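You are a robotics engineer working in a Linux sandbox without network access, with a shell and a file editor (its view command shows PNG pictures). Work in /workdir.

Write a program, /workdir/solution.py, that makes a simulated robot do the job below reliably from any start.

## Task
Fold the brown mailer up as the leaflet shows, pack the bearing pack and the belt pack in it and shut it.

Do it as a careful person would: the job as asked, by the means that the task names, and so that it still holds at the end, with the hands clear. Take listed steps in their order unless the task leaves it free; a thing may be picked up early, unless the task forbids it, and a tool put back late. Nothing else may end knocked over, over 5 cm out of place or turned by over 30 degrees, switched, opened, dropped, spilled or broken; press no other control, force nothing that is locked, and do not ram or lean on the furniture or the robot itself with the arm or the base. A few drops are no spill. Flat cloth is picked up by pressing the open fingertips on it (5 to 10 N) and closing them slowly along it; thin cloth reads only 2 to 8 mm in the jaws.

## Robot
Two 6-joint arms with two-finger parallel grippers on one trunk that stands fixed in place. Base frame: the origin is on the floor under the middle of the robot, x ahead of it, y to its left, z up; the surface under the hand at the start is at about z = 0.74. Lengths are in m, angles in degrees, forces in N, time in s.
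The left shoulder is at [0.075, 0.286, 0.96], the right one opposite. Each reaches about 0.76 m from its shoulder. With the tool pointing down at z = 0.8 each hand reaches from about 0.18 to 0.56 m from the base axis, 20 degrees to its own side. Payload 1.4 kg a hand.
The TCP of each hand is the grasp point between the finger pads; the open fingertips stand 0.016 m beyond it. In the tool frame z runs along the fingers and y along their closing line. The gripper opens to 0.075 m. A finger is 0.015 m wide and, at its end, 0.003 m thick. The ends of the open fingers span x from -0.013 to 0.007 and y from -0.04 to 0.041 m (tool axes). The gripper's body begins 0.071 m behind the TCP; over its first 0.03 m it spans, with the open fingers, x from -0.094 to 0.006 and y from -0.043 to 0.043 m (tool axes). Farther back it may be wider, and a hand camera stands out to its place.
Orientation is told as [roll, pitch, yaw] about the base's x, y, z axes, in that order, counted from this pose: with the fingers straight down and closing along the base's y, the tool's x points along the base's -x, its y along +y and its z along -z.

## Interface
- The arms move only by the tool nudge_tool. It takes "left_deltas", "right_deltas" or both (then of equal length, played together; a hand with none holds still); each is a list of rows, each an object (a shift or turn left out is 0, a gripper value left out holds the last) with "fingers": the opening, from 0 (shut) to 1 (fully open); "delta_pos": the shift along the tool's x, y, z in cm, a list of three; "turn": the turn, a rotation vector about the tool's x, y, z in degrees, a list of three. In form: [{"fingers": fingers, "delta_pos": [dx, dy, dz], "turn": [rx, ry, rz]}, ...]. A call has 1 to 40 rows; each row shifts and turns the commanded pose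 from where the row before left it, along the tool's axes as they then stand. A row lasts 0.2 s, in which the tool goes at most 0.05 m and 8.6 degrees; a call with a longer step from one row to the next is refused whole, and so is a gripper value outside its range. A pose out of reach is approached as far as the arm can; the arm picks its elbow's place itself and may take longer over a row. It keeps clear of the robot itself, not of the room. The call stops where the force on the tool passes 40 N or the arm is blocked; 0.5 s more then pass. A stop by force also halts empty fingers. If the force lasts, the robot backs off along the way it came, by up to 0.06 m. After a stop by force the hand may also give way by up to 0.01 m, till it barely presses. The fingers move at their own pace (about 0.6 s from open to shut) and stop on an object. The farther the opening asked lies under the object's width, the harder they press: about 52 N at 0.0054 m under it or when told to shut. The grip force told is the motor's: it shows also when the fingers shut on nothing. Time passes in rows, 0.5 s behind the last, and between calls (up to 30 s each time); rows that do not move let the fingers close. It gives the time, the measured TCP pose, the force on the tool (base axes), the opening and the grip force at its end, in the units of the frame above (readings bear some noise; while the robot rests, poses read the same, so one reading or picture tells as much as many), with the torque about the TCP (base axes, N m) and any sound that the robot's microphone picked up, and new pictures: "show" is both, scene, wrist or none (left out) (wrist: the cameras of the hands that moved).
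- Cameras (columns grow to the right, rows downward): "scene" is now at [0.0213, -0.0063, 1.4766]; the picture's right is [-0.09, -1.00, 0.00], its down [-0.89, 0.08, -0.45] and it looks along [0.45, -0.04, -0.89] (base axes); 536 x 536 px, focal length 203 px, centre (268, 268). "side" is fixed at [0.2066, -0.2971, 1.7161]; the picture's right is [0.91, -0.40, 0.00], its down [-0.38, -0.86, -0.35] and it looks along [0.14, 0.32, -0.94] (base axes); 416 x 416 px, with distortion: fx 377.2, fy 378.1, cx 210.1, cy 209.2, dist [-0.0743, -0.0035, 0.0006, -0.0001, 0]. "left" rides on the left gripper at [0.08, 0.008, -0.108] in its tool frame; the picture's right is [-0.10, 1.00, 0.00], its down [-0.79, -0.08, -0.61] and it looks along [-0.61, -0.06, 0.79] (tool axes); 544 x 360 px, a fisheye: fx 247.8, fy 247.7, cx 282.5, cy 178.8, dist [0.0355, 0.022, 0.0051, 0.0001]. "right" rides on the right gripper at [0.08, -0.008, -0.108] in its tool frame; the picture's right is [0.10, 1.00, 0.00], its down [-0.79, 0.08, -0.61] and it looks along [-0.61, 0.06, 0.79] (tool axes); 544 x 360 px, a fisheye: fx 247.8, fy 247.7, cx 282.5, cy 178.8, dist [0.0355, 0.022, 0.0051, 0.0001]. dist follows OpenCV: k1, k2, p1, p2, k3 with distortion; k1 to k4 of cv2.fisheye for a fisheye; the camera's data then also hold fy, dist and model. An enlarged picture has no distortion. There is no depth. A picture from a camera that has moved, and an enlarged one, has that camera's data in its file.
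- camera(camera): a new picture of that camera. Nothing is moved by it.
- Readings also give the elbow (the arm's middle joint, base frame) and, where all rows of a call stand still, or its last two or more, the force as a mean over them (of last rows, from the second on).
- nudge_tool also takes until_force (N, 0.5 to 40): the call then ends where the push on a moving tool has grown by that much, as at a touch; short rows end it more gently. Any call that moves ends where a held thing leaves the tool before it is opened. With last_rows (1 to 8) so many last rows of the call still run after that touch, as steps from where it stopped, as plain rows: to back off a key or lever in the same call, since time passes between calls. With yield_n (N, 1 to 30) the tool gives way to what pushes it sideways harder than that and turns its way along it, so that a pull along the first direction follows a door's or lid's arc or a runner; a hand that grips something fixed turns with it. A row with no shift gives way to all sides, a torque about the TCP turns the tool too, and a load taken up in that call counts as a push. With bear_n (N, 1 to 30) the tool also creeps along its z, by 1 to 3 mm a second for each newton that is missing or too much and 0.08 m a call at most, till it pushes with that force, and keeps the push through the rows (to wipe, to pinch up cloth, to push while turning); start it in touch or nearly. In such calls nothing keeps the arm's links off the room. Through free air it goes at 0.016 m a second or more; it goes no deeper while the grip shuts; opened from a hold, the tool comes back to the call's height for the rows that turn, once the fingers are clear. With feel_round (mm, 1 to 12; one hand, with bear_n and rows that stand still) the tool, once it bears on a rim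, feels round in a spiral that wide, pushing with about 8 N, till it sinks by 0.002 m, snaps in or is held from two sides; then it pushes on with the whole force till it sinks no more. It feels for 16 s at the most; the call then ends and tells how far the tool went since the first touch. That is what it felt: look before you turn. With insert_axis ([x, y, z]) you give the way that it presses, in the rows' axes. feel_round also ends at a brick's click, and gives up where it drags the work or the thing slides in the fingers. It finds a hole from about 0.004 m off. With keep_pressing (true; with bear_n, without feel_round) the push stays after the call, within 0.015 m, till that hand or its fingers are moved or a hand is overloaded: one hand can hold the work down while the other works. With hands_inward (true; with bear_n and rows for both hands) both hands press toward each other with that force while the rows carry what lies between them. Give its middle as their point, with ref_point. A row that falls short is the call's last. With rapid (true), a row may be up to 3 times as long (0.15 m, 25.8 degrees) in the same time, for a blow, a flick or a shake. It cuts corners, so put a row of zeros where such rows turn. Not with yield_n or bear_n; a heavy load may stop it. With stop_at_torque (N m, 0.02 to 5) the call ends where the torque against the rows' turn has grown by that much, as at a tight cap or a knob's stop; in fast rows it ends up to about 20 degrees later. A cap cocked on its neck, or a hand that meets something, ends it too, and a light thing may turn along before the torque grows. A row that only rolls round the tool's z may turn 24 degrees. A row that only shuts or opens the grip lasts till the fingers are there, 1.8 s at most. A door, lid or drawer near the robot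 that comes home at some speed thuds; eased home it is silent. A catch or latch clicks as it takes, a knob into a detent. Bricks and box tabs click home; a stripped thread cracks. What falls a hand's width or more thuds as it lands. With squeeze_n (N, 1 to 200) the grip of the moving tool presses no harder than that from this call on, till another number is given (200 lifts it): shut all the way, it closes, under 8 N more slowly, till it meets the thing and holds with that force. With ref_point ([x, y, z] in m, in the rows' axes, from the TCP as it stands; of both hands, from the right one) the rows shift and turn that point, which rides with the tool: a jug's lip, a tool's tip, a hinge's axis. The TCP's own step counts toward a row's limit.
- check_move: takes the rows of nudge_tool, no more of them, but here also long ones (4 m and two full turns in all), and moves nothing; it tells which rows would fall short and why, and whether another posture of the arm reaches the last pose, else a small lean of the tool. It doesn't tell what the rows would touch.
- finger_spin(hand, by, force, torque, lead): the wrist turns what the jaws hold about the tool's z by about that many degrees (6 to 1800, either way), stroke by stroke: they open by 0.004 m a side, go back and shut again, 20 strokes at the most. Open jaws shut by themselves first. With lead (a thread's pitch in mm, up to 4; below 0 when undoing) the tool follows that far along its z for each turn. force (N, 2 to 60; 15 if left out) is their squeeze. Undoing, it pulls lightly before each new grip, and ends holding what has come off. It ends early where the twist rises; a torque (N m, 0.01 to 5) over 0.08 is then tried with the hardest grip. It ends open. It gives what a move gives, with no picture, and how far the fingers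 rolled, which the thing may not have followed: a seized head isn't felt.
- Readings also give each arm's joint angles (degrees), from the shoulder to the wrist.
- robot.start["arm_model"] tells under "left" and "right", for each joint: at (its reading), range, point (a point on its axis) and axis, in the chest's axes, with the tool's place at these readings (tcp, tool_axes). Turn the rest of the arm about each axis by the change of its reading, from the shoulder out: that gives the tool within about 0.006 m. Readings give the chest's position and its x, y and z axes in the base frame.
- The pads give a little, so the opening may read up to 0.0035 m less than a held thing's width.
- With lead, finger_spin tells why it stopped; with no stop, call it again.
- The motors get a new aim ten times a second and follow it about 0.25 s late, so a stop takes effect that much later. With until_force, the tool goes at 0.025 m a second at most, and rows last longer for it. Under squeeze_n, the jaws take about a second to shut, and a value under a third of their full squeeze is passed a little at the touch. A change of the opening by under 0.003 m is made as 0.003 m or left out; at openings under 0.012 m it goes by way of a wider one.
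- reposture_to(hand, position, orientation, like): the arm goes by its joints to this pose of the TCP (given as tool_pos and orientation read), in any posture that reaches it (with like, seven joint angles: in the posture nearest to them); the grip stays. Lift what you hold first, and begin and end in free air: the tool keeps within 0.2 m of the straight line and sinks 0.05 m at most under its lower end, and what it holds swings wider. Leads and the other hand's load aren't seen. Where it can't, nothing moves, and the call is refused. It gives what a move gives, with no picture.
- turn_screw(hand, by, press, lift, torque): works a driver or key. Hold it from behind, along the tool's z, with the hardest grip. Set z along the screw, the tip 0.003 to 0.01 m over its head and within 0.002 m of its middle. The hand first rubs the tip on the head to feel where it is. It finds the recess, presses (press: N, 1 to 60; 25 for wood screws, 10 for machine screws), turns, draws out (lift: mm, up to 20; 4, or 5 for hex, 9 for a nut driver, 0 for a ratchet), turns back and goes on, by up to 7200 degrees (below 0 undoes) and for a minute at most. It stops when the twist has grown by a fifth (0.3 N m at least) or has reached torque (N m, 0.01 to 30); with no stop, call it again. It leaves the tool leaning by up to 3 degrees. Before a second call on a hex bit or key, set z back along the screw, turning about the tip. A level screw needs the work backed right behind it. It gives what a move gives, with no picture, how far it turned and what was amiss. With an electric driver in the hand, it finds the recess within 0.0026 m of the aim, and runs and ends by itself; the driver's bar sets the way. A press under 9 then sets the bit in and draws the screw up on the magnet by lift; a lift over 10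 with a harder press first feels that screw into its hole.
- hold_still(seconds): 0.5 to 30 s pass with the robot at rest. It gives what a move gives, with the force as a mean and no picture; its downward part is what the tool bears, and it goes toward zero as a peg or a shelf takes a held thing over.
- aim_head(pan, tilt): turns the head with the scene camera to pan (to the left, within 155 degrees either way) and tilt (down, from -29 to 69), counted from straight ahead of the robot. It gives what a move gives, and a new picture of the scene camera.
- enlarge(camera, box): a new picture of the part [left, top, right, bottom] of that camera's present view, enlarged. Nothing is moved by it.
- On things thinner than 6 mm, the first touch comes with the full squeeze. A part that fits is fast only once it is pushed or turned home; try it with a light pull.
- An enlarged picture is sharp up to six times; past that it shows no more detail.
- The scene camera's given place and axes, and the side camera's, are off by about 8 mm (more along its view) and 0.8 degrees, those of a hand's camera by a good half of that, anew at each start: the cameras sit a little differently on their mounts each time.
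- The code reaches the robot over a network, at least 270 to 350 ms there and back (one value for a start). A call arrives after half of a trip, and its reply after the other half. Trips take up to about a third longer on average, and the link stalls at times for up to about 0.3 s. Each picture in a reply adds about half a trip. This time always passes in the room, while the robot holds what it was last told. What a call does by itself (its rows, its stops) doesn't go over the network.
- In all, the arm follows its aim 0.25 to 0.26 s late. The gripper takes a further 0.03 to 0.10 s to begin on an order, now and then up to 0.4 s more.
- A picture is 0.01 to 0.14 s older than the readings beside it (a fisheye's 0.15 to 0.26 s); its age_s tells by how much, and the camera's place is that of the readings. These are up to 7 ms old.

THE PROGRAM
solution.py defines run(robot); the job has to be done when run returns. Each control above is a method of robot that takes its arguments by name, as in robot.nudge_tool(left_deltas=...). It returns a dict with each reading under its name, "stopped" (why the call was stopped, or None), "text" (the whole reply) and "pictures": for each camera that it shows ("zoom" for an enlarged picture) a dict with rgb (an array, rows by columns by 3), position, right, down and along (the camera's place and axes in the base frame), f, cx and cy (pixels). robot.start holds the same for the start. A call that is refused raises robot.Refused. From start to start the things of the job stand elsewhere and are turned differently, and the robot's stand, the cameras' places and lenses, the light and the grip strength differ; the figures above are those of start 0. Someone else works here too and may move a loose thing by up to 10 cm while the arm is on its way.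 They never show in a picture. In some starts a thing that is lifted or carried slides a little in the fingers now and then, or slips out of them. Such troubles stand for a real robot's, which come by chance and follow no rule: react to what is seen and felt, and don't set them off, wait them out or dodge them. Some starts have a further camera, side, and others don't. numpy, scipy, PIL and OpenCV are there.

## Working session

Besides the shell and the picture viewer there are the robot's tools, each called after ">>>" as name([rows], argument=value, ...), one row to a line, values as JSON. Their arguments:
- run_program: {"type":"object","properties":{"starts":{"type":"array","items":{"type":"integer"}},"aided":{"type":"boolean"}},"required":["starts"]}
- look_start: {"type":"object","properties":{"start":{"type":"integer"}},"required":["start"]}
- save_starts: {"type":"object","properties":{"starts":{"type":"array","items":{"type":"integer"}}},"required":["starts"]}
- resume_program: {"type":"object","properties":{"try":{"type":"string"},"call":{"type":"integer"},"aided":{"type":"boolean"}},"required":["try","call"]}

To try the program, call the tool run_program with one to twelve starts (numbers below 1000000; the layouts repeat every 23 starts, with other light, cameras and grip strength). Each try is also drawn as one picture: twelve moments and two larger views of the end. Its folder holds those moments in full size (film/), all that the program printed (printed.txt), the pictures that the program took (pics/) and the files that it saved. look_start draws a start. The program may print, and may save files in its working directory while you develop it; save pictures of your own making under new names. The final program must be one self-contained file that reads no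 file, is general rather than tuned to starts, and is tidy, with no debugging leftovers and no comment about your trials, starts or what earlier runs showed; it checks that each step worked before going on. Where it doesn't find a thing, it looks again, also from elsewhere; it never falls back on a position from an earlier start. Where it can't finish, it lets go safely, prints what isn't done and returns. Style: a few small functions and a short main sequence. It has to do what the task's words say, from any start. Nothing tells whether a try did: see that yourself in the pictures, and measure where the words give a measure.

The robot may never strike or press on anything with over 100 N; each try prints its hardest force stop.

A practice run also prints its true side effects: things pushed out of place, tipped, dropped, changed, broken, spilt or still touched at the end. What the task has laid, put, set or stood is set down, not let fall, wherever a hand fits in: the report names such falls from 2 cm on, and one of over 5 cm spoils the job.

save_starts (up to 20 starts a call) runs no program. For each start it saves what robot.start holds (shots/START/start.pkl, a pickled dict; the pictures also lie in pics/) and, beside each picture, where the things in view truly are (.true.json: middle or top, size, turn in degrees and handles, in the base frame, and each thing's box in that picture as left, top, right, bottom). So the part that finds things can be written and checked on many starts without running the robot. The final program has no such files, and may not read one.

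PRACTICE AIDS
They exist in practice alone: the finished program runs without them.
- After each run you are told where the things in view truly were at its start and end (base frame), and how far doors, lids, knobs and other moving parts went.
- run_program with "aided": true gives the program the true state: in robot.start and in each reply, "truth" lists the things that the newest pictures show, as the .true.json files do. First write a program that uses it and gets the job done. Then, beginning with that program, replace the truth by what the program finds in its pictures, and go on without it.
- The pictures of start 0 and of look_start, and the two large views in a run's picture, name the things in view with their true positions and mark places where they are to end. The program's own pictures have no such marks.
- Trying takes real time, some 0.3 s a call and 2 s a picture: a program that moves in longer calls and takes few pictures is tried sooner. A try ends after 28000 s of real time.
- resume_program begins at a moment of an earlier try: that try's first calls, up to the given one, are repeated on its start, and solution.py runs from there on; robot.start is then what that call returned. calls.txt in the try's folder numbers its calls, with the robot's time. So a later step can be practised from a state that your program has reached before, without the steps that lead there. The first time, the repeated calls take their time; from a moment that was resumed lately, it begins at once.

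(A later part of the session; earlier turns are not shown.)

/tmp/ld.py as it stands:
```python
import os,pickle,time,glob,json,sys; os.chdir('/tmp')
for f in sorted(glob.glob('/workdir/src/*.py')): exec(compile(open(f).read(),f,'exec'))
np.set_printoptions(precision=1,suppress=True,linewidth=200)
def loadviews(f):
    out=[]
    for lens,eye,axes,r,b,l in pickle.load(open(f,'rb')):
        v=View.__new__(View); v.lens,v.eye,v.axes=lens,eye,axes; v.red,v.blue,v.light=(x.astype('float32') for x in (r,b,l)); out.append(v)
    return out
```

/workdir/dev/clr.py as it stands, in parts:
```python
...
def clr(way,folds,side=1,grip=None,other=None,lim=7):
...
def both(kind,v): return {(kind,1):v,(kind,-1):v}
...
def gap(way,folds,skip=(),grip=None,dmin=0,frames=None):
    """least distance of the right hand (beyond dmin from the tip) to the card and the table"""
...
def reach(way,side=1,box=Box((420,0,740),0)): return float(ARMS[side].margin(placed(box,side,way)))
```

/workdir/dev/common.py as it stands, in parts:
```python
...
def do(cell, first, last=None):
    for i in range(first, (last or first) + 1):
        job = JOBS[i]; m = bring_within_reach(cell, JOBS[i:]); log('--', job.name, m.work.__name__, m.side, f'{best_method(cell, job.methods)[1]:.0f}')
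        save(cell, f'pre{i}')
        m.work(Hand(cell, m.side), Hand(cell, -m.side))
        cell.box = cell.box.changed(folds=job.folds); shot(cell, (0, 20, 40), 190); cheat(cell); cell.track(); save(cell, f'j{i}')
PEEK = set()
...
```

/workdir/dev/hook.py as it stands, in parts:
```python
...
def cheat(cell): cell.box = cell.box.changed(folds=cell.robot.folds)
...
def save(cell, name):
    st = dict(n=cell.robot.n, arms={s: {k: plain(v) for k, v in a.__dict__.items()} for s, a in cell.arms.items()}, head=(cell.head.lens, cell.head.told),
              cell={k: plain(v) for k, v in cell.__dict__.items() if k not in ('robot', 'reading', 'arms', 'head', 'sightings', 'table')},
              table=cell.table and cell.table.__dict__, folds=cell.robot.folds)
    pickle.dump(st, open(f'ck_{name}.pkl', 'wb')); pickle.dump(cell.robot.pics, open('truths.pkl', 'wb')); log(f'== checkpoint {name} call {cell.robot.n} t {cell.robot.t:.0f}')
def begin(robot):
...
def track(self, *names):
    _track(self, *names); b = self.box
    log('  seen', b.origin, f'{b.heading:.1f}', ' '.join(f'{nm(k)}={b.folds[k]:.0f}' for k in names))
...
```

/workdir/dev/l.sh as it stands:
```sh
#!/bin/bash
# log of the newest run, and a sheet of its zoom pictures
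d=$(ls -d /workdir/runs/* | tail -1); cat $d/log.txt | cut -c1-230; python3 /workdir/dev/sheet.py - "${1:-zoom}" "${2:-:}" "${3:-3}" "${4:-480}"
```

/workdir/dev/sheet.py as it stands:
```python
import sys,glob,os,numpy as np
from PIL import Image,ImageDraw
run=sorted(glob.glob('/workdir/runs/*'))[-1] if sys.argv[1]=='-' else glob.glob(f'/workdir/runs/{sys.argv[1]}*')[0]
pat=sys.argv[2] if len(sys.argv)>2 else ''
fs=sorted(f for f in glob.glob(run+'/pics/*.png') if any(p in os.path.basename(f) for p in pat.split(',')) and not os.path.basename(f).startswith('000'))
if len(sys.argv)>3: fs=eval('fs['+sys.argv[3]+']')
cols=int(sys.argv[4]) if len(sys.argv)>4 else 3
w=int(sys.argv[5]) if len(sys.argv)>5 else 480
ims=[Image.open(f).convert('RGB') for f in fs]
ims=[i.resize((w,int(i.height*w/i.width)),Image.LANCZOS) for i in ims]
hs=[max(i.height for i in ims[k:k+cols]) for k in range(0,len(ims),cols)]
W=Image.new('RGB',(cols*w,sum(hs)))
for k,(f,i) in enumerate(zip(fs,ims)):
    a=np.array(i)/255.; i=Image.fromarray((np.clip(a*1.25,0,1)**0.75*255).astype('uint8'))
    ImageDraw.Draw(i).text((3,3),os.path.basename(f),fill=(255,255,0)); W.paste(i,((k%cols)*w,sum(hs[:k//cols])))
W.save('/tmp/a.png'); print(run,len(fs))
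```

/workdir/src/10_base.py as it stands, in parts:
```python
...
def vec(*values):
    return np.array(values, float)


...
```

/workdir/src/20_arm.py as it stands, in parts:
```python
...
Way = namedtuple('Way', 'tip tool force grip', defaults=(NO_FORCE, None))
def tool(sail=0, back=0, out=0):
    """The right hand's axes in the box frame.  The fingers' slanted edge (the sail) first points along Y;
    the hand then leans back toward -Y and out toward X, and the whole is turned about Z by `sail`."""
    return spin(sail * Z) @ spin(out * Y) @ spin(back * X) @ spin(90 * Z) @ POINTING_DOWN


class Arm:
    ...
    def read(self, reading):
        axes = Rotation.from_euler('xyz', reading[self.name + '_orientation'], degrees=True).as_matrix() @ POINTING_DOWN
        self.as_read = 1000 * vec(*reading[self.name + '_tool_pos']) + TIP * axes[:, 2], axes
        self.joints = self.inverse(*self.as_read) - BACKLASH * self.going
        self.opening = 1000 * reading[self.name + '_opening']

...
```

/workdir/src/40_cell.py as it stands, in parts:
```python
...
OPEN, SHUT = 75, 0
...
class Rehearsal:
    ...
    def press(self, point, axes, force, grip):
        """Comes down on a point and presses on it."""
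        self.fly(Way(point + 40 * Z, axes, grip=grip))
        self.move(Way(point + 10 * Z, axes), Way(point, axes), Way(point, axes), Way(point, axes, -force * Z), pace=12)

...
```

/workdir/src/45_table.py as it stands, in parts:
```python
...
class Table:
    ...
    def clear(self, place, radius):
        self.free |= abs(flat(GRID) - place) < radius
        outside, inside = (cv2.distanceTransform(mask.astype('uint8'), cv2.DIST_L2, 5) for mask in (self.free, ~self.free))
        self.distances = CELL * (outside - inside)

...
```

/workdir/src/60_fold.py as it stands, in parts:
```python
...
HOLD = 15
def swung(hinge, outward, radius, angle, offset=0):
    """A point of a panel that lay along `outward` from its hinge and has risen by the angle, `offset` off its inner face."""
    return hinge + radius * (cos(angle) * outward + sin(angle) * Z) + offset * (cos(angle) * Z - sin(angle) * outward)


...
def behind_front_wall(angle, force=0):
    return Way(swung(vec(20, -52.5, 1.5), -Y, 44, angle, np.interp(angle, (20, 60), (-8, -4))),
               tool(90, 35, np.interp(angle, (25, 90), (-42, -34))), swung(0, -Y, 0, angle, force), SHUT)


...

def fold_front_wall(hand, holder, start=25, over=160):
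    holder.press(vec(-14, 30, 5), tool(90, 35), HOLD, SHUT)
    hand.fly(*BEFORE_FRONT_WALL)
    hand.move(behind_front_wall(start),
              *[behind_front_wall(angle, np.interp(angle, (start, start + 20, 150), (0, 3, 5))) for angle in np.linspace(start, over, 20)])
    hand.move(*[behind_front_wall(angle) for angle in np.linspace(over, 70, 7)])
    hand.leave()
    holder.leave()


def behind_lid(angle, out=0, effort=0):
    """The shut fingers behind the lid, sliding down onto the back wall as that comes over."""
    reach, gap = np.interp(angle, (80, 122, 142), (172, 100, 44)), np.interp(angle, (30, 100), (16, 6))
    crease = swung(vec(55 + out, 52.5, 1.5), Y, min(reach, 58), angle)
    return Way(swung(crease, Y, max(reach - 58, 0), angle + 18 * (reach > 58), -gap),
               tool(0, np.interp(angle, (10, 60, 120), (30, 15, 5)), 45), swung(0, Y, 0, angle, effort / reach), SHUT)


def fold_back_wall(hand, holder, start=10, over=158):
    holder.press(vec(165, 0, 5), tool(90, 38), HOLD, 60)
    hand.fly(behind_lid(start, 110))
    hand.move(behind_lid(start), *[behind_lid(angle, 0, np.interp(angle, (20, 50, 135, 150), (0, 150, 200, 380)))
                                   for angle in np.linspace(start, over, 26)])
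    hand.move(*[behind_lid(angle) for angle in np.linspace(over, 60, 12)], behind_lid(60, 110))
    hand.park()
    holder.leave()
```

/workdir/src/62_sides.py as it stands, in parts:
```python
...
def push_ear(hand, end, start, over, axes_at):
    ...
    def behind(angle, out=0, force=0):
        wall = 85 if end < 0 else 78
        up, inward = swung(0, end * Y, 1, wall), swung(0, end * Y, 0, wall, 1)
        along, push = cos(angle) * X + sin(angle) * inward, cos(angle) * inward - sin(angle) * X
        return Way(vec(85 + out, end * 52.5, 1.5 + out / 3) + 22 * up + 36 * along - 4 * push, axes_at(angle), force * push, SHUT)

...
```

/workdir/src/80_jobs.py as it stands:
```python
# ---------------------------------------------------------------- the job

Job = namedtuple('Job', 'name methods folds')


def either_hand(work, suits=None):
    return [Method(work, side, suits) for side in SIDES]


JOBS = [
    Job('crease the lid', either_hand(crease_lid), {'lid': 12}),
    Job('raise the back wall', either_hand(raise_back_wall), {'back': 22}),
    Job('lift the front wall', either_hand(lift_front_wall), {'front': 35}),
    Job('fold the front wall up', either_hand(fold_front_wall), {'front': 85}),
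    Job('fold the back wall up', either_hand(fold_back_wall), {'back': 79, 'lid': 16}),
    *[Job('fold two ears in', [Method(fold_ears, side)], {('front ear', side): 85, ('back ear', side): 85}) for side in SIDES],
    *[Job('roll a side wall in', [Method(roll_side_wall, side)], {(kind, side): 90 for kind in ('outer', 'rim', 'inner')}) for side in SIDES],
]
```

```bash
cd /workdir; cat src/47_plan.py; sed -n 95,197p src/30_vision.py
```

```text
# ---------------------------------------------------------------- choosing where to work

Method = namedtuple('Method', 'work side suits', defaults=(None,))
Frames = namedtuple('Frames', 'origin axes')
ENOUGH, AMPLE = 4, 8


def stacked(boxes):
    return Frames(np.array([box.origin for box in boxes]), np.array([box.axes for box in boxes]))


def frames_at(cell, places, turns):
    """Frames on the table at the places, with their X along the turns."""
    return Frames(np.c_[places.real, places.imag, np.full(len(places), cell.box.origin[2])],
                  Rotation.from_rotvec(np.angle(turns)[:, None] * Z).as_matrix())


def frame_of(frames, index):
    return Box(frames.origin[index], bearing(*frames.axes[index, :2, 1]))


def rehearse(method):
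    """Some of the ways that a method sends the hand at work and its helper."""
    hands = Rehearsal(method.side), Rehearsal(-method.side)
    method.work(*hands)
    return [(hand.side, way) for hand in hands for way in hand.ways[::-max(1, len(hand.ways) // 16)] + hand.ways[:1]]


def comfort(cell, method, frames):
    """For each of some places of the mailer, how much the hands have to spare in a method, in degrees or 3 mm."""
    table = cell.table
    worst = method.suits(table, frames) if method.suits else np.full(len(frames.origin), 20.0)
    for side, way in rehearse(method):
        left = np.flatnonzero(worst > -10)
        arm, way = cell.arms[side], placed(Frames(frames.origin[left], frames.axes[left]), side, way)
        points = arm.outline(way, arm.inverse(way.tip, way.tool))
        room = np.minimum(table.room(flat(points), points[..., 2] - cell.box.origin[2]).min(0), table.from_end(flat(points[-2:])).min(0) - 65)
        worst[left] = np.min([worst[left], arm.margin(way), room / 3], 0)
    return worst


def best_method(cell, methods):
    """The method that the hands can do best where the mailer lies now, and its comfort."""
    comforts = [comfort(cell, method, stacked([cell.box]))[0] for method in methods]
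    return methods[np.argmax(comforts)], max(comforts)


def best_place(cell, jobs):
    """A place for the mailer that serves the first job and many of the next, and is not far to go.  Also tells how many."""
    table, box = cell.table, cell.box
    depth, along, turn = (part.ravel() for part in np.meshgrid(np.arange(5, 330, 10), np.arange(100, 800, 20), np.arange(-180, 180, 10)))
    origins, turns = (table.edge + depth + 1j * (table.end + along)) * table.inward, table.inward * np.exp(1j * np.radians(turn - 90))
    centres = origins + turns * flat(box.middle())
    free = (np.min([room_for(cell, centres + turns * point) for point in footprint(box)], 0) > 16) & (table.depth(centres) > 45)
    frames, distance = frames_at(cell, origins[free], turns[free]), way_to_go(centres[free], turns[free], box)
    best, worst, left = (-np.inf, None, 0), np.full(free.sum(), 14.0), np.arange(free.sum())
    for count, job in enumerate(jobs, 1):
        some = Frames(frames.origin[left], frames.axes[left])
        worst[left] = np.minimum(worst[left], np.max([comfort(cell, method, some) for method in job.methods], 0))
        left = left[worst[left] > (ENOUGH if count == 1 else AMPLE - 1)]
        if not len(left):
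            break
        scores = 150 * count + 40 * worst[left] - distance[left]
        index = left[scores.argmax()]
        best = max(best, (scores.max(), index, count))
    if not best[2]:
        raise Failed('there is no place on the table where both hands reach the mailer')
    return frame_of(frames, best[1]).changed(folds=box.folds), best[2]


def carry_toward(cell, goal):
    """Takes the mailer by its front wall and slides it toward the goal, as far as the better hand can."""
    shift = np.r_[(goal.origin - cell.box.origin)[:2], wrap(goal.heading - cell.box.heading)]
    frames = [cell.box.changed(share * shift) for share in np.linspace(0, 1, 13)]
    paths = {side: [placed(frame, side, ON_FRONT_WALL) for frame in frames] for side in SIDES}
    spare = {side: np.minimum.accumulate([cell.arms[side].margin(way) for way in paths[side]]) for side in SIDES}
    side = max(SIDES, key=lambda side: np.clip(spare[side], 0, AMPLE).sum())
    count = max(1, (spare[side] > 1).sum())
    hold_front_wall(Hand(cell, side), 0)
    cell.move(side, *paths[side][:count], pace=15)
    cell.box = frames[count - 1]
    release_front_wall(Hand(cell, side))
    cell.track()


def bring_within_reach(cell, jobs):
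    """Moves the mailer, if need be, to where the first job can be done, and returns the method for it."""
    if best_method(cell, jobs[0].methods)[1] < ENOUGH:
        goal, count = best_place(cell, jobs)
        for stroke in range(20):
            least = np.minimum.accumulate([best_method(cell, job.methods)[1] for job in jobs[:count]])
            if least[-1] > ENOUGH + 1 or least[0] > ENOUGH and (stroke > 8 or way_to_go(*centre_and_turn(cell.box), goal) < 20):
                break
            (carry_toward if cell.box.folds.get('front', 0) > 60 else drag_toward)(cell, goal)
        else:
            raise Failed('the mailer could not be brought to its place')
    return best_method(cell, jobs[0].methods)[0]


        if area > 0.6 * pack.length * pack.width:
            centre, size, angle = cv2.minAreaRect(common)
            if abs(max(size) + CELL - pack.length) < 10 and abs(min(size) + CELL - pack.width) < 10:
                return Box((*centre, height), angle + 90 * (size[0] > size[1]))
    return None


Match = namedtuple('Match', 'index face normal pixel')


def edge_points(box, match):
    points, _, faces = box.edges()
    return points[match.index] + faces[match.index] * match.face[:, None]


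def match_outline(view, box, reach, is_beyond):
    """Pairs points of the box's silhouette with the steps from card to what lies beyond, within `reach` pixels of them."""
    points, outward, faces = box.edges()
    pixels = view.project(points)
    along = unit(view.project(points + np.cross(outward, faces)) - pixels)
    normal = along[:, ::-1] * (1, -1)
    normal *= np.sign(((view.project(points + outward) - pixels) * normal).sum(1, keepdims=True))
    face = CARD / 2 * np.sign(((view.project(points + faces) - pixels) * normal).sum(1))
    points = points + faces * face[:, None]
    index = np.flatnonzero(np.isinf(box.first_hit(view.eye, points + 3 * outward)) & np.isinf(box.first_hit(view.eye, points + 7 * outward)))
    pixels, normal, offsets = view.project(points[index]), normal[index], np.arange(-reach - 3, reach + 3.1, 0.5)
    colours = view.sample(pixels[:, None] + normal[:, None] * offsets[:, None])
    red = np.nan_to_num(colours[0])
    step = np.where(is_card(*colours)[:, :-12] & is_beyond(*colours)[:, 12:], red[:, 4:-8] - red[:, 8:-4], 0)
    near = abs(offsets[6:-6] - offsets[6:-6][(step - 0.002 * abs(offsets[6:-6])).argmax(1), None]) < 2.1
    weight = np.maximum(step * near, 0) ** 2
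    found = weight.max(1) > 0.08 ** 2
    offset = (weight @ offsets[6:-6])[found] / weight.sum(1)[found] + 0.35
    return Match(index[found], face[index][found], normal[found], pixels[found] + normal[found] * offset[:, None])


def misfit(view, points, match):
    return ((view.project(points) - match.pixel) * match.normal).sum(1)


def sight_blank(view, box):
    """Finds the flat blank's outline in a view whose camera is known only roughly: its points and their pixels."""
    probe, nudge = copy.copy(view), np.zeros(6)

    def residuals(nudge):
        probe.eye, probe.axes = view.eye + nudge[:3], spin(nudge[3:]) @ view.axes
        return np.r_[misfit(probe, points, match), nudge / (15, 15, 15, 4, 4, 4)]

    for reach in (40, 25, 12, 6, 3, 3):
        match = match_outline(probe, box, reach, is_table)
        points = edge_points(box, match)
        nudge = least_squares(residuals, nudge, loss='cauchy', f_scale=max(0.7, reach / 5)).x
        errors = residuals(nudge)[:-6]
    good = abs(errors) < 1.5
    if good.sum() < 70 or good.mean() < 0.8:
        return None
    keep = np.flatnonzero(good)[::max(1, good.sum() // 90)]
    return box.local(points[keep]), Match(*(part[keep] for part in match))


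def fit_mailer(view, box, creases):
    """Fits the mailer's place and the named creases to its outline.  Returns None where the picture belies the fit."""
    def moved(change):
        return box.changed(change[:3], {name: box.folds.get(name, 0) + turn for name, turn in zip(creases, change[3:])})

    for reach in (25, 12, 6, 3, 3):
        match = match_outline(view, box, reach, lambda red, blue, light: red < 0.25)
        box = moved(least_squares(lambda change: np.r_[misfit(view, edge_points(moved(change), match), match), change / 20],
                                  np.zeros(3 + len(creases)), loss='cauchy', f_scale=max(0.7, reach / 5), max_nfev=8).x)
    points, outward, _ = box.edges()
    table_on_card = is_table(*view.sample(view.project(points - 5 * outward)))
    return box if len(match.index) > 30 and table_on_card.mean() < 0.06 else None


ARM_DOUBT = vec([1, 1.5, 1.5], [2.5, 2.5, 2.5], [5, 5, 5], [1, 1, 1], [4, 4, 4], [0.5, 0.5, 0.5])
HEAD_DOUBT = vec([10, 10, 15], [0.9, 0.9, 0.9])


def adjust(sightings, arms, head_errors, table):
    """Fits the arms' and cameras' errors, the table's height and the blank's places to all sightings.
    Each sighting is (box, view, points of the blank, match).  Returns the head's errors and the last box."""
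    boxes = list({id(box): box for box, *_ in sightings}.values())
    doubts = np.vstack([HEAD_DOUBT, ARM_DOUBT, ARM_DOUBT, [[60, 60, 20]] * len(boxes)])

    def unpack(values):
        rows = values[1:].reshape(-1, 3) * doubts
        placed = {id(box): Box((*box.origin[:2] + shift[:2], table + 5 * values[0]), box.heading + shift[2])
                  for box, shift in zip(boxes, rows[14:])}
        return {None: rows[:2], arms[RIGHT]: rows[2:8], arms[LEFT]: rows[8:14]}, placed

    def residuals(values):
        errors, placed = unpack(values)
        return np.concatenate([values] + [
            (0.3 if view.arm else 0.6) * misfit(view.correct(errors[view.arm]), placed[id(box)].point(points), match)
            for box, view, points, match in sightings])

    known = np.vstack([head_errors, arms[RIGHT].errors, arms[LEFT].errors, np.zeros((len(boxes), 3))])
    errors, placed = unpack(least_squares(residuals, np.r_[0, (known / doubts).ravel()], max_nfev=8).x)
    for arm in arms.values():
        arm.errors = errors[arm]
    return errors[None], placed[id(boxes[-1])]
```

```bash
cd /workdir; python3 - <<'E'
import re
p='src/60_fold.py'; s=open(p).read()
s=s.replace("def fold_front_wall(hand, holder, start=25, over=160):","def fold_front_wall(hand, holder, start=25, over=162):")
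s=s.replace("np.interp(angle, (start, start + 20, 150), (0, 3, 5))) for angle in np.linspace(start, over, 20)])","np.interp(angle, (start, start + 20, 135, over), (0, 3, 4.5, 11))) for angle in np.linspace(start, over, 22)])")
s=s.replace("""    return Way(swung(crease, Y, max(reach - 58, 0), angle + 18 * (reach > 58), -gap),
               tool(0, np.interp(angle, (10, 60, 120), (30, 15, 5)), 45), swung(0, Y, 0, angle, effort / reach), SHUT)""","""    rubbing = np.interp(angle, (80, 95, 145, 160), (0, 0.35, 0.35, 0))
    return Way(swung(crease, Y, max(reach - 58, 0), angle + 18 * (reach > 58), -gap),
               tool(0, np.interp(angle, (10, 60, 120), (30, 15, 5)), 45), swung(0, Y, -rubbing, angle, 1) * effort / reach, SHUT)""")
s=s.replace("start=10, over=158):","start=10, over=163):").replace("np.interp(angle, (20, 50, 135, 150), (0, 150, 200, 380)))\n                                   for angle in np.linspace(start, over, 26)])","np.interp(angle, (20, 50, 135, over), (0, 150, 200, 700)))\n                                   for angle in np.linspace(start, over, 28)])")
open(p,'w').write(s)
p='src/62_sides.py'; s=open(p).read()
s=s.replace("wall = 85 if end < 0 else 78","wall = 85")
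open(p,'w').write(s)
E
cat > dev/x.py <<'E'
def run(robot):
    cell = begin(robot); cheat(cell); cell.track()
    PEEK.update(('fold_front_wall','fold_back_wall'))
    do(cell, 3, 4)
    PEEK.clear()
    do(cell, 5, 6)
E
python3 dev/mk.py dev/x.py 043 pre3
```

```text
resume 043_start0 call 113
dry run: worst margin 11 ('right', array([208.,  -0.,  60.])) lowest body [22, 'right', array([ 20., -96.,  13.])]
```

>>> resume_program(try="043_start0", call=113, aided=true)

```text
start 0: the program ran to its end; ended at 485 s after 69 calls; force stops 0; side effects: none; picture: runs/053_start0/film.png
truly, at the start (base frame, m): brown mailer middle [0.391, -0.078, 0.741], turned -73.0 degrees; bearing pack middle [0.341, 0.198, 0.748], turned -30.0 degrees; brown mailer inside top [0.395, -0.077, 0.743], turned -73.0 degrees; belt pack middle [0.318, -0.303, 0.748], turned -83.0 degrees; brown mailer right front ear middle [0.347, -0.205, 0.741], turned to -0.0 degrees (shut 90.0, open 0.0); brown mailer left front ear middle [0.283, 0.001, 0.741], turned to -0.0 degrees (shut 90.0, open 0.0); brown mailer left inner wall middle [0.337, 0.095, 0.741], turned to 0.0 degrees (shut 90.0, open 0.0); brown mailer left wall top middle [0.347, 0.065, 0.741], turned to 0.0 degrees (shut 90.0, open 0.0); brown mailer right outer wall middle [0.426, -0.19, 0.741], turned to -0.0 degrees (shut 90.0, open 0.0); brown mailer right wall top middle [0.436, -0.221, 0.741], turned to 0.0 degrees (shut 90.0, open 0.0); brown mailer left outer wall middle [0.356, 0.034, 0.741], turned to -0.0 degrees (shut 90.0, open 0.0); brown mailer front wall middle [0.314, -0.102, 0.741], turned to 0.0 degrees (shut 90.0, open 0.0); brown mailer right inner wall middle [0.445, -0.252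, 0.741], turned to 0.0 degrees (shut 90.0, open 0.0); brown mailer left back ear middle [0.436, 0.049, 0.741], turned to 0.0 degrees (shut 90.0, open 0.0); brown mailer right back ear middle [0.5, -0.157, 0.741], turned to 0.0 degrees (shut 90.0, open 0.0); brown mailer back wall middle [0.469, -0.054, 0.741], turned to -0.0 degrees (shut 90.0, open 0.0)
truly, at the end (base frame, m): brown mailer middle [0.38, 0.073, 0.741], turned -89.0 degrees; bearing pack middle [0.301, 0.347, 0.748], turned 11.0 degrees; brown mailer inside top [0.384, 0.073, 0.743], turned -89.0 degrees; belt pack middle [0.671, -0.308, 0.748], turned -1.0 degrees; brown mailer left front ear middle [0.346, 0.159, 0.771], turned to 83.5 degrees (shut 90.0, open 0.0); brown mailer left inner wall middle [0.376, 0.254, 0.742], turned to 0.1 degrees (shut 90.0, open 0.0); brown mailer left wall top middle [0.377, 0.222, 0.742], turned to -0.1 degrees (shut 90.0, open 0.0); brown mailer left lid wing middle [0.446, 0.172, 0.849], turned to 0.0 degrees (shut 90.0, open 0.0); brown mailer left outer wall middle [0.378, 0.19, 0.742], turned to 0.1 degrees (shut 90.0, open 0.0); silicone sock middle [0.323, 0.498, 0.75], turned -90.0 degrees; brown mailer front wall middle [0.325, 0.072, 0.77], turned to 84.4 degrees (shut 90.0, open 0.0); brown mailer left back ear middle [0.444, 0.181, 0.766], turned to -16.0 degrees (shut 90.0, open 0.0); brown mailer tuck flap middle [0.448, 0.074, 0.925], turned to 0.6 degrees (shut 90.0, open 0.0); brown mailer right inner wall middle [0.383, -0.109, 0.742], turned to 0.6 degrees (shut 90.0, open 0.0); brown mailer lid middle [0.448, 0.074, 0.848], turned to 15.1 degrees (shut 90.0, open 0.0); brown mailer right wall top middle [0.383, -0.077, 0.742], turned to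 -0.6 degrees (shut 90.0, open 0.0)
truly, parts that move: brown mailer right front ear turns from 90 (shut) to 0 (open) degrees: -0 at the start, -47.3 to 157.5 on the way, 82.8 at the end; brown mailer left front ear turns from 90 (shut) to 0 (open) degrees: -0 at the start, -47.3 to 159 on the way, 83.5 at the end; brown mailer left inner wall turns from 90 (shut) to 0 (open) degrees: 0 at the start, 0 to 0.2 on the way, 0.1 at the end; brown mailer left wall top turns from 90 (shut) to 0 (open) degrees: 0 at the start, -0.1 to 0 on the way, -0.1 at the end; brown mailer right outer wall turns from 90 (shut) to 0 (open) degrees: -0 at the start, -0 to 0.2 on the way, 0.2 at the end; brown mailer right wall top turns from 90 (shut) to 0 (open) degrees: 0 at the start, -0.7 to 0 on the way, -0.6 at the end; brown mailer left outer wall turns from 90 (shut) to 0 (open) degrees: -0 at the start, -0 to 0.8 on the way, 0.1 at the end; brown mailer front wall turns from 90 (shut) to 0 (open) degrees: 0 at the start, 0 to 152.9 on the way, 84.4 at the end
```

```bash
cd /workdir; dev/l.sh zoom : 4 400
```

```text
  [114] TRUE [0.419, 0.026, 0.742] 21.0 tilt 0 front=36
  seen [419.8  20.3 740.3] 20.4 
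-- fold the front wall up fold_front_wall 1 16
== checkpoint pre3 call 114 t 0
115 274s l aim [14. 30. 45.] err [-1.6 -1.1 -1.5] F [-5. -4.  0.] o 0.0 
116 278s l aim [14. 30.  5.] err [-3.1 -3.2 -3.4] F [ 0.  2. 23.] o 0.0 
117 282s r aim [  20. -124.   14.] err [ 4.3 -4.1 -1. ] F [-1.  1.  3.] o 0.0 
118 289s r aim [ 20. -12.  19.] err [  2.9 -13.3   1.9] F [  4. -17.  26.] o 0.0 
  [119] TRUE [0.419, 0.026, 0.741] 21.0 tilt 0 back=15 front=153 lid=14 frontEL=-47 frontER=-47
120 293s r aim [ 20. -71.  41.] err [ 3.4  1.9 -0.3] F [ 0.  4. -5.] o 0.0 
  [121] TRUE [0.419, 0.025, 0.741] 21.0 tilt 0 back=15 front=84 frontEL=-35 frontER=-35
122 296s r aim [  60. -105.   88.] err [ 0.1 -0.   2.6] F [-3.  5. -3.] o 0.0 
124 303s l aim [-26.  30.  62.] err [-1.  -0.6 -3. ] F [ 5.  5. -2.] o 0.0 
  [126] TRUE [0.419, 0.026, 0.742] 21.0 tilt 0 
  [127] TRUE [0.419, 0.026, 0.742] 21.0 tilt 0 
  seen [420.5  20.2 740.3] 20.4 
== checkpoint j3 call 127 t 307
-- fold the back wall up fold_back_wall -1 7
== checkpoint pre4 call 127 t 307
128 312s r aim [165.   0.  45.] err [ 4.4 -2.2 -3.2] F [ -2. -10.   1.] o 60.0 
129 315s r aim [165.   0.   5.] err [ 5.1 -2.7 -0.9] F [ 2. -1. 22.] o 59.6 
130 319s l aim [-165.  218.   51.] err [ 0.4 -2.3 -3.6] F [-0. -6.  3.] o 0.0 
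131 327s l aim [-55.  12.  20.] err [ -2.7 -24.7  11.9] F [-5.  9. 25.] o 0.0 
  [132] TRUE [0.419, 0.026, 0.741] 21.0 tilt 0 back=145 front=79 backEL=-17 backER=-17
133 334s l aim [-165.  117.  161.] err [-0.3  0.1 -2.2] F [ 2.  7. -2.] o 0.0 
  [134] TRUE [0.419, 0.026, 0.742] 21.0 tilt 0 back=81 lid=16 backEL=-8 backER=-8
136 340s r aim [208.  -0.  60.] err [0.2 0.2 0. ] F [-1. -1. -4.] o 60.0 
  [138] TRUE [0.419, 0.026, 0.742] 21.0 tilt 0 
  [139] TRUE [0.419, 0.026, 0.742] 21.0 tilt 0 
  seen [419.9  20.2 740.3] 20.5 
== checkpoint j4 call 139 t 344
  goal [377.8  67.8 740.3] -0 4
140 350s r aim [ 50. -63.  94.] err [ 1.2 -0.7  0.1] F [ 0. -8.  0.] o 48.0 
141 353s r aim [ 38. -55.  34.] err [ 1.4 -1.9  1.7] F [ 2. -5.  2.] o 2.4 g 52
142 354s r aim [ 38. -55.  34.] err [ 1.3 -1.8  1.7] F [ 1. -5.  1.] o 2.4 g 52
143 358s r aim [-43. -88.  34.] err [4.6 3.8 2.1] F [-0.  6. -2.] o 2.4 g 52
144 361s r aim [ 50. -63.  94.] err [3.  1.6 2. ] F [ 1. -1. -5.] o 35.6 
  [146] TRUE [0.383, 0.072, 0.741] 0.0 tilt 0 front=84
  seen [385.   66.8 740.3] -0.2 
-- fold two ears in fold_ears 1 20
== checkpoint pre5 call 146 t 364
147 369s l aim [-50. -63.  94.] err [-0.9  1.   0.8] F [-1. -0.  4.] o 48.0 
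148 372s l aim [-38. -55.  34.] err [-2.5 -3.7 -2.2] F [-3. -4.  2.] o 2.4 g 52
149 374s l aim [-38. -55.  34.] err [-4.4 -5.8 -4.3] F [-1.  3. 15.] o 2.4 g 52
  [150] TRUE [0.38, 0.072, 0.742] 1.0 tilt 0 back=76 front=87
  seen [382.3  66.4 740.3] 0.3 back=77
151 378s r aim [185.  81.  46.] err [ 0.5 -2.5 -1.6] F [ 0. -8.  2.] o 0.0 
152 385s r aim [83. 18. 27.] err [-3.5  5.   6.6] F [ 3. -4.  6.] o 0.0 
153 389s r aim [192.  37.  50.] err [ 2.2 -5.  -2.2] F [-1.  5. -5.] o 0.0 
154 393s r aim [194.  43.  49.] err [ 5.  -0.8 -0.5] F [-1.  5. -4.] o 0.0 
155 398s r aim [54. 36. 25.] err [-1.8  7.7  6.9] F [ 6. -4.  2.] o 0.0 
156 402s r aim [177.  23.  51.] err [ 1.6 -5.3 -2.9] F [-3.  4. -5.] o 0.0 
157 404s r aim [180. -84.  46.] err [ 2.3 -3.8 -1.8] F [-1.  4. -2.] o 0.0 
158 409s r aim [ 54. -36.  25.] err [1.4 1.6 1.2] F [-0.  3.  4.] o 0.0 
159 413s r aim [177. -23.  51.] err [ 0.  -1.4 -1.3] F [-3.  5. -3.] o 0.0 
161 419s l aim [-51. -60.  94.] err [ 0.2  0.6 -0.3] F [ 2. -1. -4.] o 36.4 
  [163] TRUE [0.381, 0.072, 0.741] 1.0 tilt 0 front=84
  [164] TRUE [0.381, 0.072, 0.741] 1.0 tilt 0 
  seen [382.7  66.8 740.3] 0.6 
== checkpoint j5 call 164 t 423
-- fold two ears in fold_ears -1 13
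== checkpoint pre6 call 164 t 423
165 429s r aim [ 50. -63.  94.] err [ 1.5 -0.   1. ] F [ 4. -5.  1.] o 47.6 
166 432s r aim [ 38. -55.  34.] err [ 5.8 -2.5 -4.4] F [ 4. -4.  2.] o 2.0 g 52
167 433s r aim [ 38. -55.  34.] err [ 8.6 -3.7 -7.4] F [ 1. -1. 15.] o 2.0 g 52
  [168] TRUE [0.379, 0.073, 0.742] 1.0 tilt 0 back=76 backER=-11 frontER=83
  seen [381.   67.2 740.3] 0.7 back=77
169 437s l aim [-185.   81.   46.] err [-0.3 -6.  -7.3] F [ 2. -7.  2.] o 0.0 
170 444s l aim [-83.  18.  27.] err [ 3.1 -2.9 -1.3] F [-1.  3. -5.] o 0.0 
171 449s l aim [-192.   37.   50.] err [ 2.2 -1.2 -2.3] F [ 1.  1. -4.] o 0.0 
172 453s l aim [-194.   43.   49.] err [ 0.7 -0.5 -3.1] F [-2.  5. -3.] o 0.0 
173 459s l aim [-54.  36.  25.] err [3.  9.  5.8] F [-5. -4.  4.] o 0.0 
174 462s l aim [-177.   23.   51.] err [-0.2 -1.7 -0.5] F [ 2. -1. -5.] o 0.0 
175 464s l aim [-180.  -84.   46.] err [ 3.7 -1.7  1.9] F [ 1.  4. -3.] o 0.0 
176 469s l aim [-54. -36.  25.] err [ 1.6 -0.5  0.7] F [ 0.  6. -2.] o 0.0 
177 473s l aim [-177.  -23.   51.] err [-0.5  1.5 -1.5] F [ 0.  1. -4.] o 0.0 
179 480s r aim [ 50. -61.  94.] err [-1.4 -0.3  1. ] F [-1. -0. -5.] o 36.0 
  [181] TRUE [0.38, 0.073, 0.741] 1.0 tilt 0 backEL=-16 frontEL=84
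  [182] TRUE [0.38, 0.073, 0.741] 1.0 tilt 0 
  seen [381.9  67.2 740.3] 0.6 
== checkpoint j6 call 182 t 484
/workdir/runs/053_start0 17
```

View /tmp/a.png

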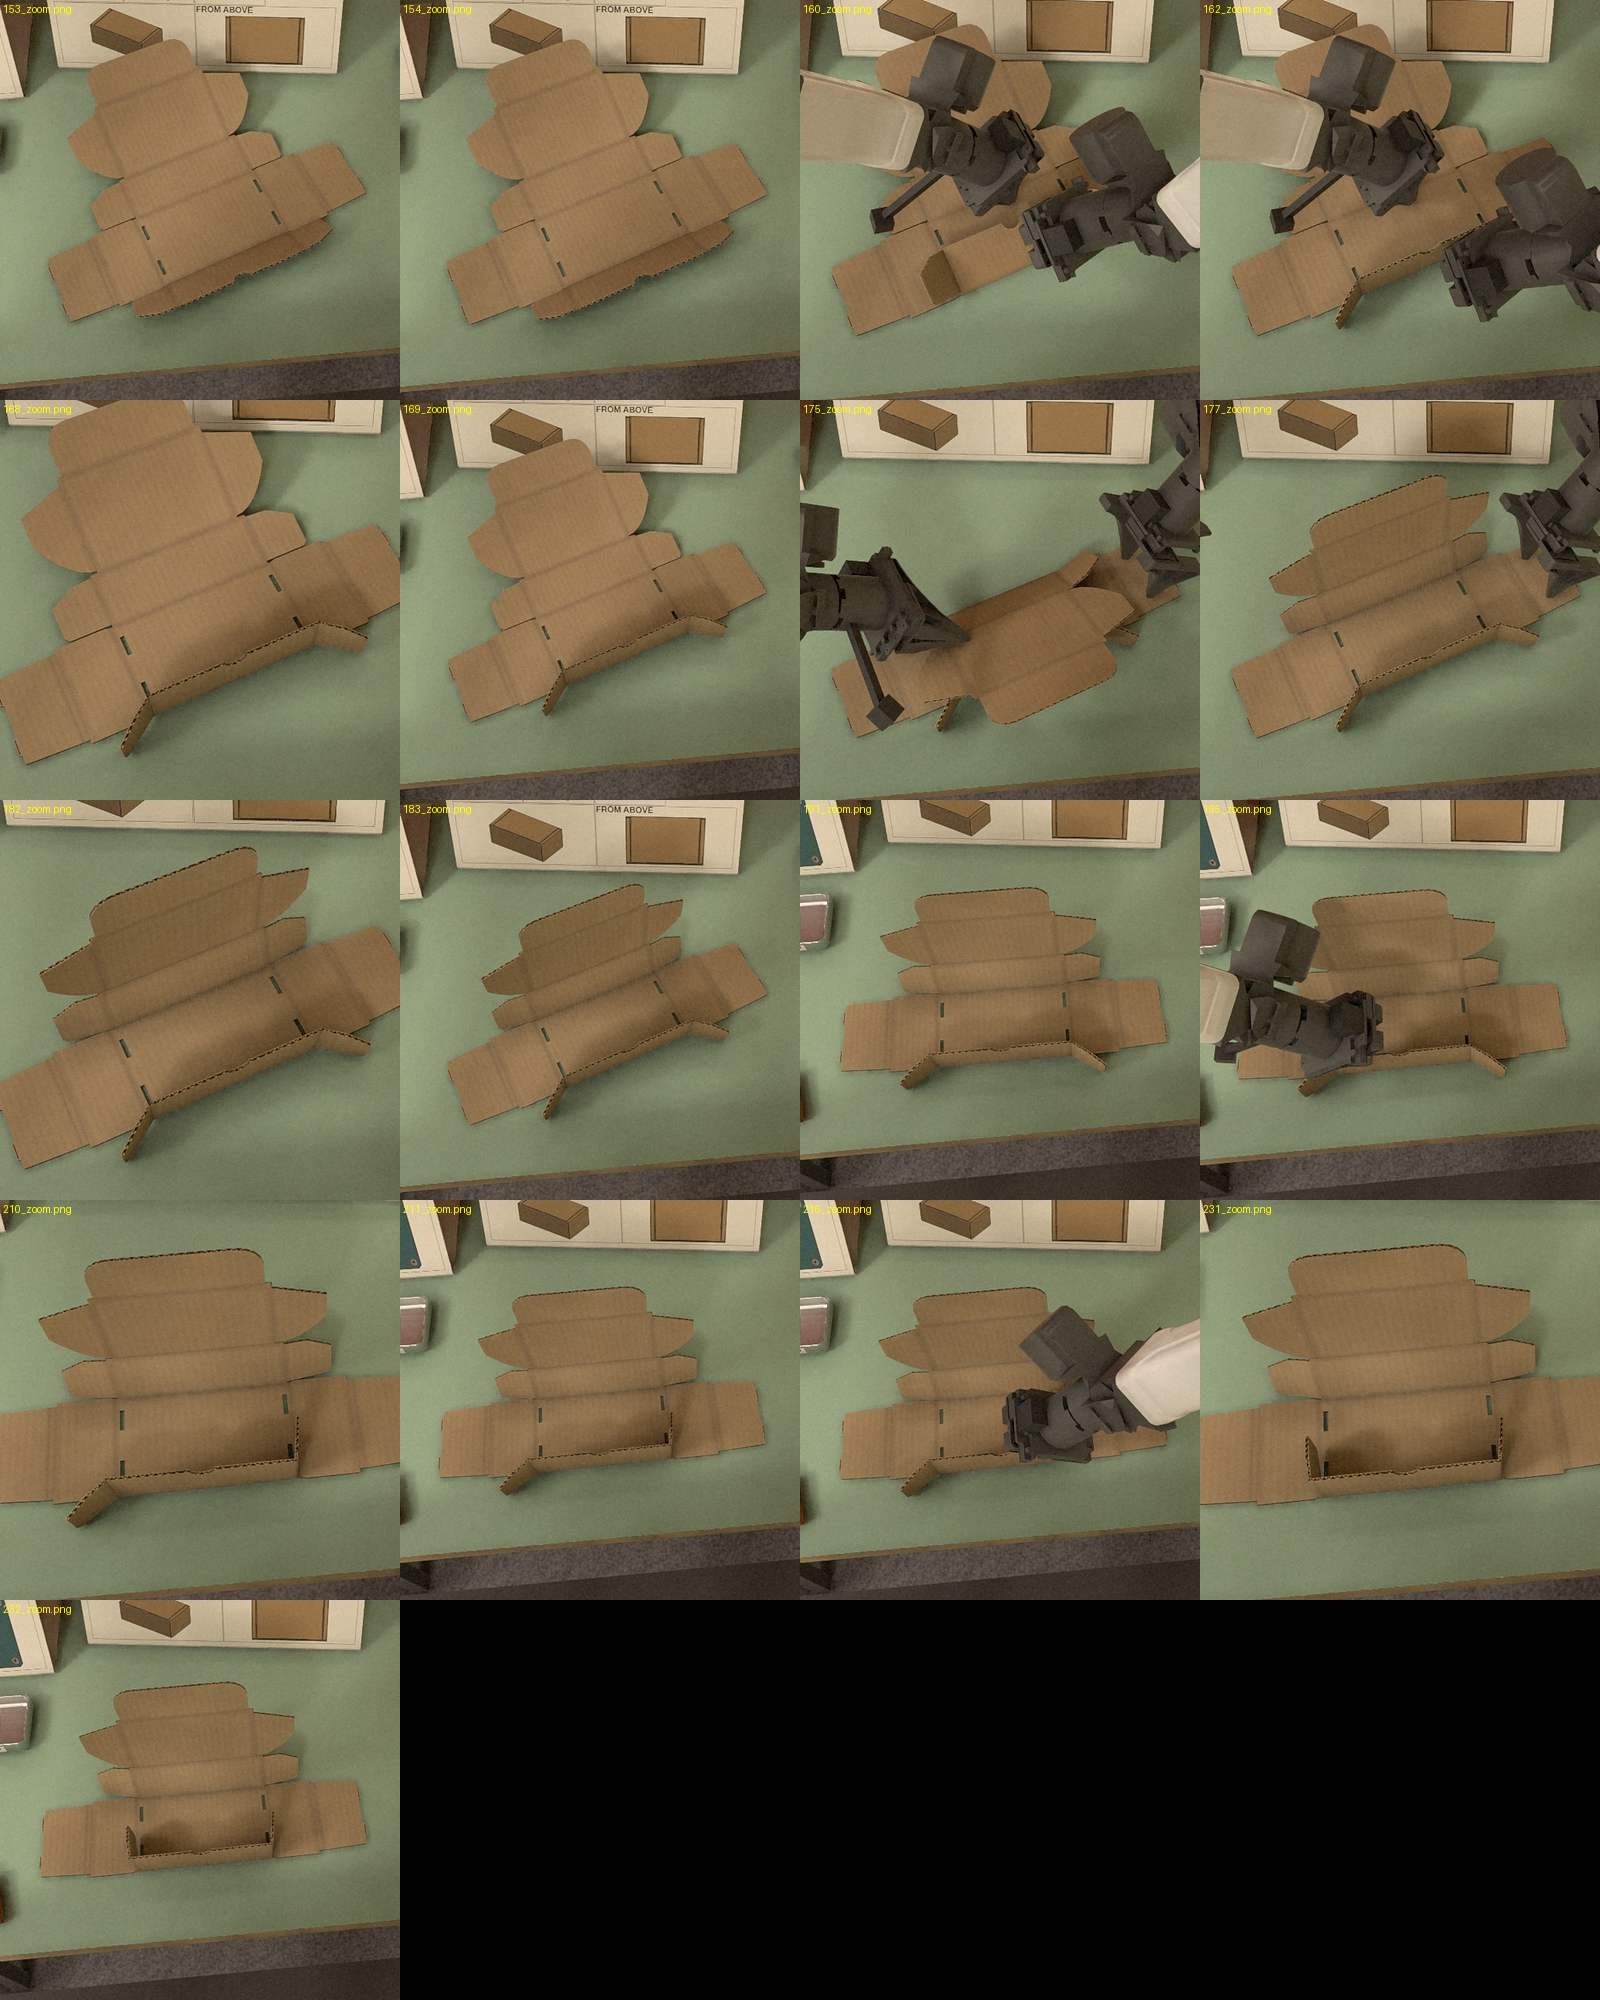

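```bash
cd /workdir; python3 - <<'E'
p='src/60_fold.py'; s=open(p).read()
s=s.replace("holder.press(vec(-14, 30, 5), tool(90, 35), HOLD, SHUT)","holder.press(vec(-14, 27, 5), tool(90, 35, -22), HOLD, SHUT)")
s=s.replace("(20, 50, 135, over), (0, 150, 200, 700)","(20, 50, 135, over), (0, 150, 200, 500)")
open(p,'w').write(s)
p='src/80_jobs.py'; s=open(p).read()
a="    Job('fold the front wall up', either_hand(fold_front_wall), {'front': 85}),\n"; b="    Job('fold the back wall up', either_hand(fold_back_wall), {'back': 79, 'lid': 16}),\n"
s=s.replace(a+b,b.replace('79','85')+a)
open(p,'w').write(s)
E
cat > /tmp/q.py <<'E'
exec(open('/workdir/dev/clr.py').read())
F={'back':85,'lid':14,'front':153,**both('front ear',-47),**both('back ear',-20)}
for y in (22,27,32):
  for o in (-15,-22,-28,-34):
    for b in (30,35):
      w=Way(vec(-14,y,5),tool(90,b,o),grip=0)
      print(y,o,b,gap(w,F,('floor',)),gap(w._replace(tip=w.tip+40*Z),{**F,'front':36},('floor',)),round(reach(w)), clr(w,F,1,other=behind_front_wall(153))[-9:])
E
python3 /tmp/q.py
```

```text
22 -15 30 (-1.491468654257028, 'lid') (-1.4557871913719922, 'tuck') 38 , HANDS 0
22 -15 35 (-1.4246527826674176, 'lid') (-1.4777014891293512, 'tuck') 40 , HANDS 0
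22 -22 30 (3.8477641482404756, 'lid') (-1.2652387096628381, 'lid') 42 , HANDS 0
22 -22 35 (2.8747575595463246, 'lid') (-1.4237516953925928, 'lid') 44 , HANDS 0
22 -28 30 (2.5396193237474716, 'front') (6.498613709594105, 'lid') 45 , HANDS 0
22 -28 35 (2.502801313493288, 'front') (5.090396440820733, 'lid') 46 , HANDS 0
22 -34 30 (-0.024585432228259707, 'front') (15.728433472425948, 'lid') 47 , HANDS 0
22 -34 35 (-0.6374457817300474, 'front') (13.900434246658438, 'lid') 48 , HANDS 0
27 -15 30 (-1.375089005938644, 'lid') (-1.4532763201517953, 'tuck') 38 , HANDS 0
27 -15 35 (-1.4777759865786666, 'lid') (-1.457721202074438, 'tuck') 40 , HANDS 0
27 -22 30 (-1.0906775547352119, 'lid') (-1.4875055672000084, 'lid') 41 , HANDS 0
27 -22 35 (-1.2895243988055685, 'lid') (-1.3875568507186364, 'lid') 43 , HANDS 0
27 -28 30 (6.531820091617071, 'front') (1.560172006618417, 'lid') 44 , HANDS 0
27 -28 35 (5.384303275751891, 'front') (0.1519547378450452, 'lid') 45 , HANDS 0
27 -34 30 (1.6775548479652986, 'frontER') (10.78999176945026, 'lid') 46 , HANDS 0
27 -34 35 (1.2620373781424297, 'front') (8.96199254368275, 'lid') 48 , HANDS 0
32 -15 30 (-1.4426867086584654, 'lid') (-1.4791259771283685, 'lid') 37 , HANDS 0
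32 -15 35 (-1.4743442713012533, 'lid') (-1.4943990558054783, 'lid') 39 , HANDS 0
32 -22 30 (-1.4699018291663923, 'lid') (-1.49500199013737, 'tuck') 41 , HANDS 0
32 -22 35 (-1.4369690849819943, 'lid') (-1.4639864491001136, 'tuck') 42 , HANDS 0
32 -28 30 (2.8791089052519663, 'lid') (-1.4482355114295216, 'lid') 43 , HANDS 0
32 -28 35 (1.4708916364785902, 'lid') (-1.4674609200386834, 'lid') 45 , HANDS 0
32 -34 30 (3.915801523026068, 'frontER') (5.851550066474574, 'lid') 46 , HANDS 0
32 -34 35 (4.166149769503876, 'front') (4.023550840707063, 'lid') 47 , HANDS 0
```

```bash
cd /workdir; python3 - <<'E'
import pickle
for r in ('053','043'):
  for n,f,now,th in pickle.load(open(f'runs/{r}_start0/truths.pkl','rb')):
    if n in (119,132,134): print(r,n,now)
E
python3 - <<'E'
from PIL import Image
a=Image.open('/workdir/runs/053_start0/pics/175_zoom.png'); print(a.size)
import glob
print(sorted(glob.glob('/workdir/runs/053_start0/film/*'))[:14])
a.crop((100,200,560,600)).resize((920,800),Image.LANCZOS).save('/tmp/a.png')
E
```

```text
053 119 {'front': 152.9, 'back': 14.7, ('front ear', 1): -47.3, ('outer', 1): 0.0, ('back ear', 1): 0.3, 'lid': 13.5, ('back ear', -1): 0.2, ('rim', 1): -0.1, ('front ear', -1): -47.3, ('outer', -1): 0.1, ('wing', 1): 0.2, ('inner', 1): 0.1}
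053 132 {('inner', 1): 0.7, ('rim', 1): -0.6, ('wing', -1): 0.0, ('outer', 1): -0.0, ('back ear', -1): -16.7, ('outer', -1): 0.0, 'lid': 13.7, 'back': 145.2, ('front ear', -1): -35.3, ('back ear', 1): -16.8, 'front': 79.4, ('wing', 1): 0.0}
053 134 {('inner', 1): 0.7, ('rim', 1): -0.7, ('outer', 1): -0.0, ('back ear', 1): -8.4, ('front ear', 1): -35.3, ('wing', -1): 0.0, ('wing', 1): 0.0, ('back ear', -1): -8.4, 'tuck': 0.6, 'front': 79.3, 'back': 81.4, 'lid': 16.4}
043 132 {('inner', 1): 0.7, ('rim', 1): -0.6, ('wing', -1): 0.1, ('outer', 1): -0.0, 'lid': 18.9, ('back ear', -1): -11.7, ('front ear', -1): -23.3, ('outer', -1): 0.0, ('back ear', 1): -11.7, 'back': 142.9, 'front': 76.6, ('wing', 1): 0.1}
043 134 {('inner', 1): 0.7, ('rim', 1): -0.6, ('outer', 1): -0.0, ('back ear', 1): -5.1, ('front ear', 1): -23.2, ('wing', -1): -0.0, ('wing', 1): -0.0, ('back ear', -1): -5.1, 'tuck': 0.7, 'front': 75.0, 'back': 79.1, 'lid': 16.4}
(536, 536)
['/workdir/runs/053_start0/film/00_270s.png', '/workdir/runs/053_start0/film/01_289s.png', '/workdir/runs/053_start0/film/02_307s.png', '/workdir/runs/053_start0/film/03_327s.png', '/workdir/runs/053_start0/film/04_344s.png', '/workdir/runs/053_start0/film/05_365s.png', '/workdir/runs/053_start0/film/06_385s.png', '/workdir/runs/053_start0/film/07_409s.png', '/workdir/runs/053_start0/film/08_432s.png', '/workdir/runs/053_start0/film/09_459s.png', '/workdir/runs/053_start0/film/10_484s.png', '/workdir/runs/053_start0/film/11_485s.png']
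```

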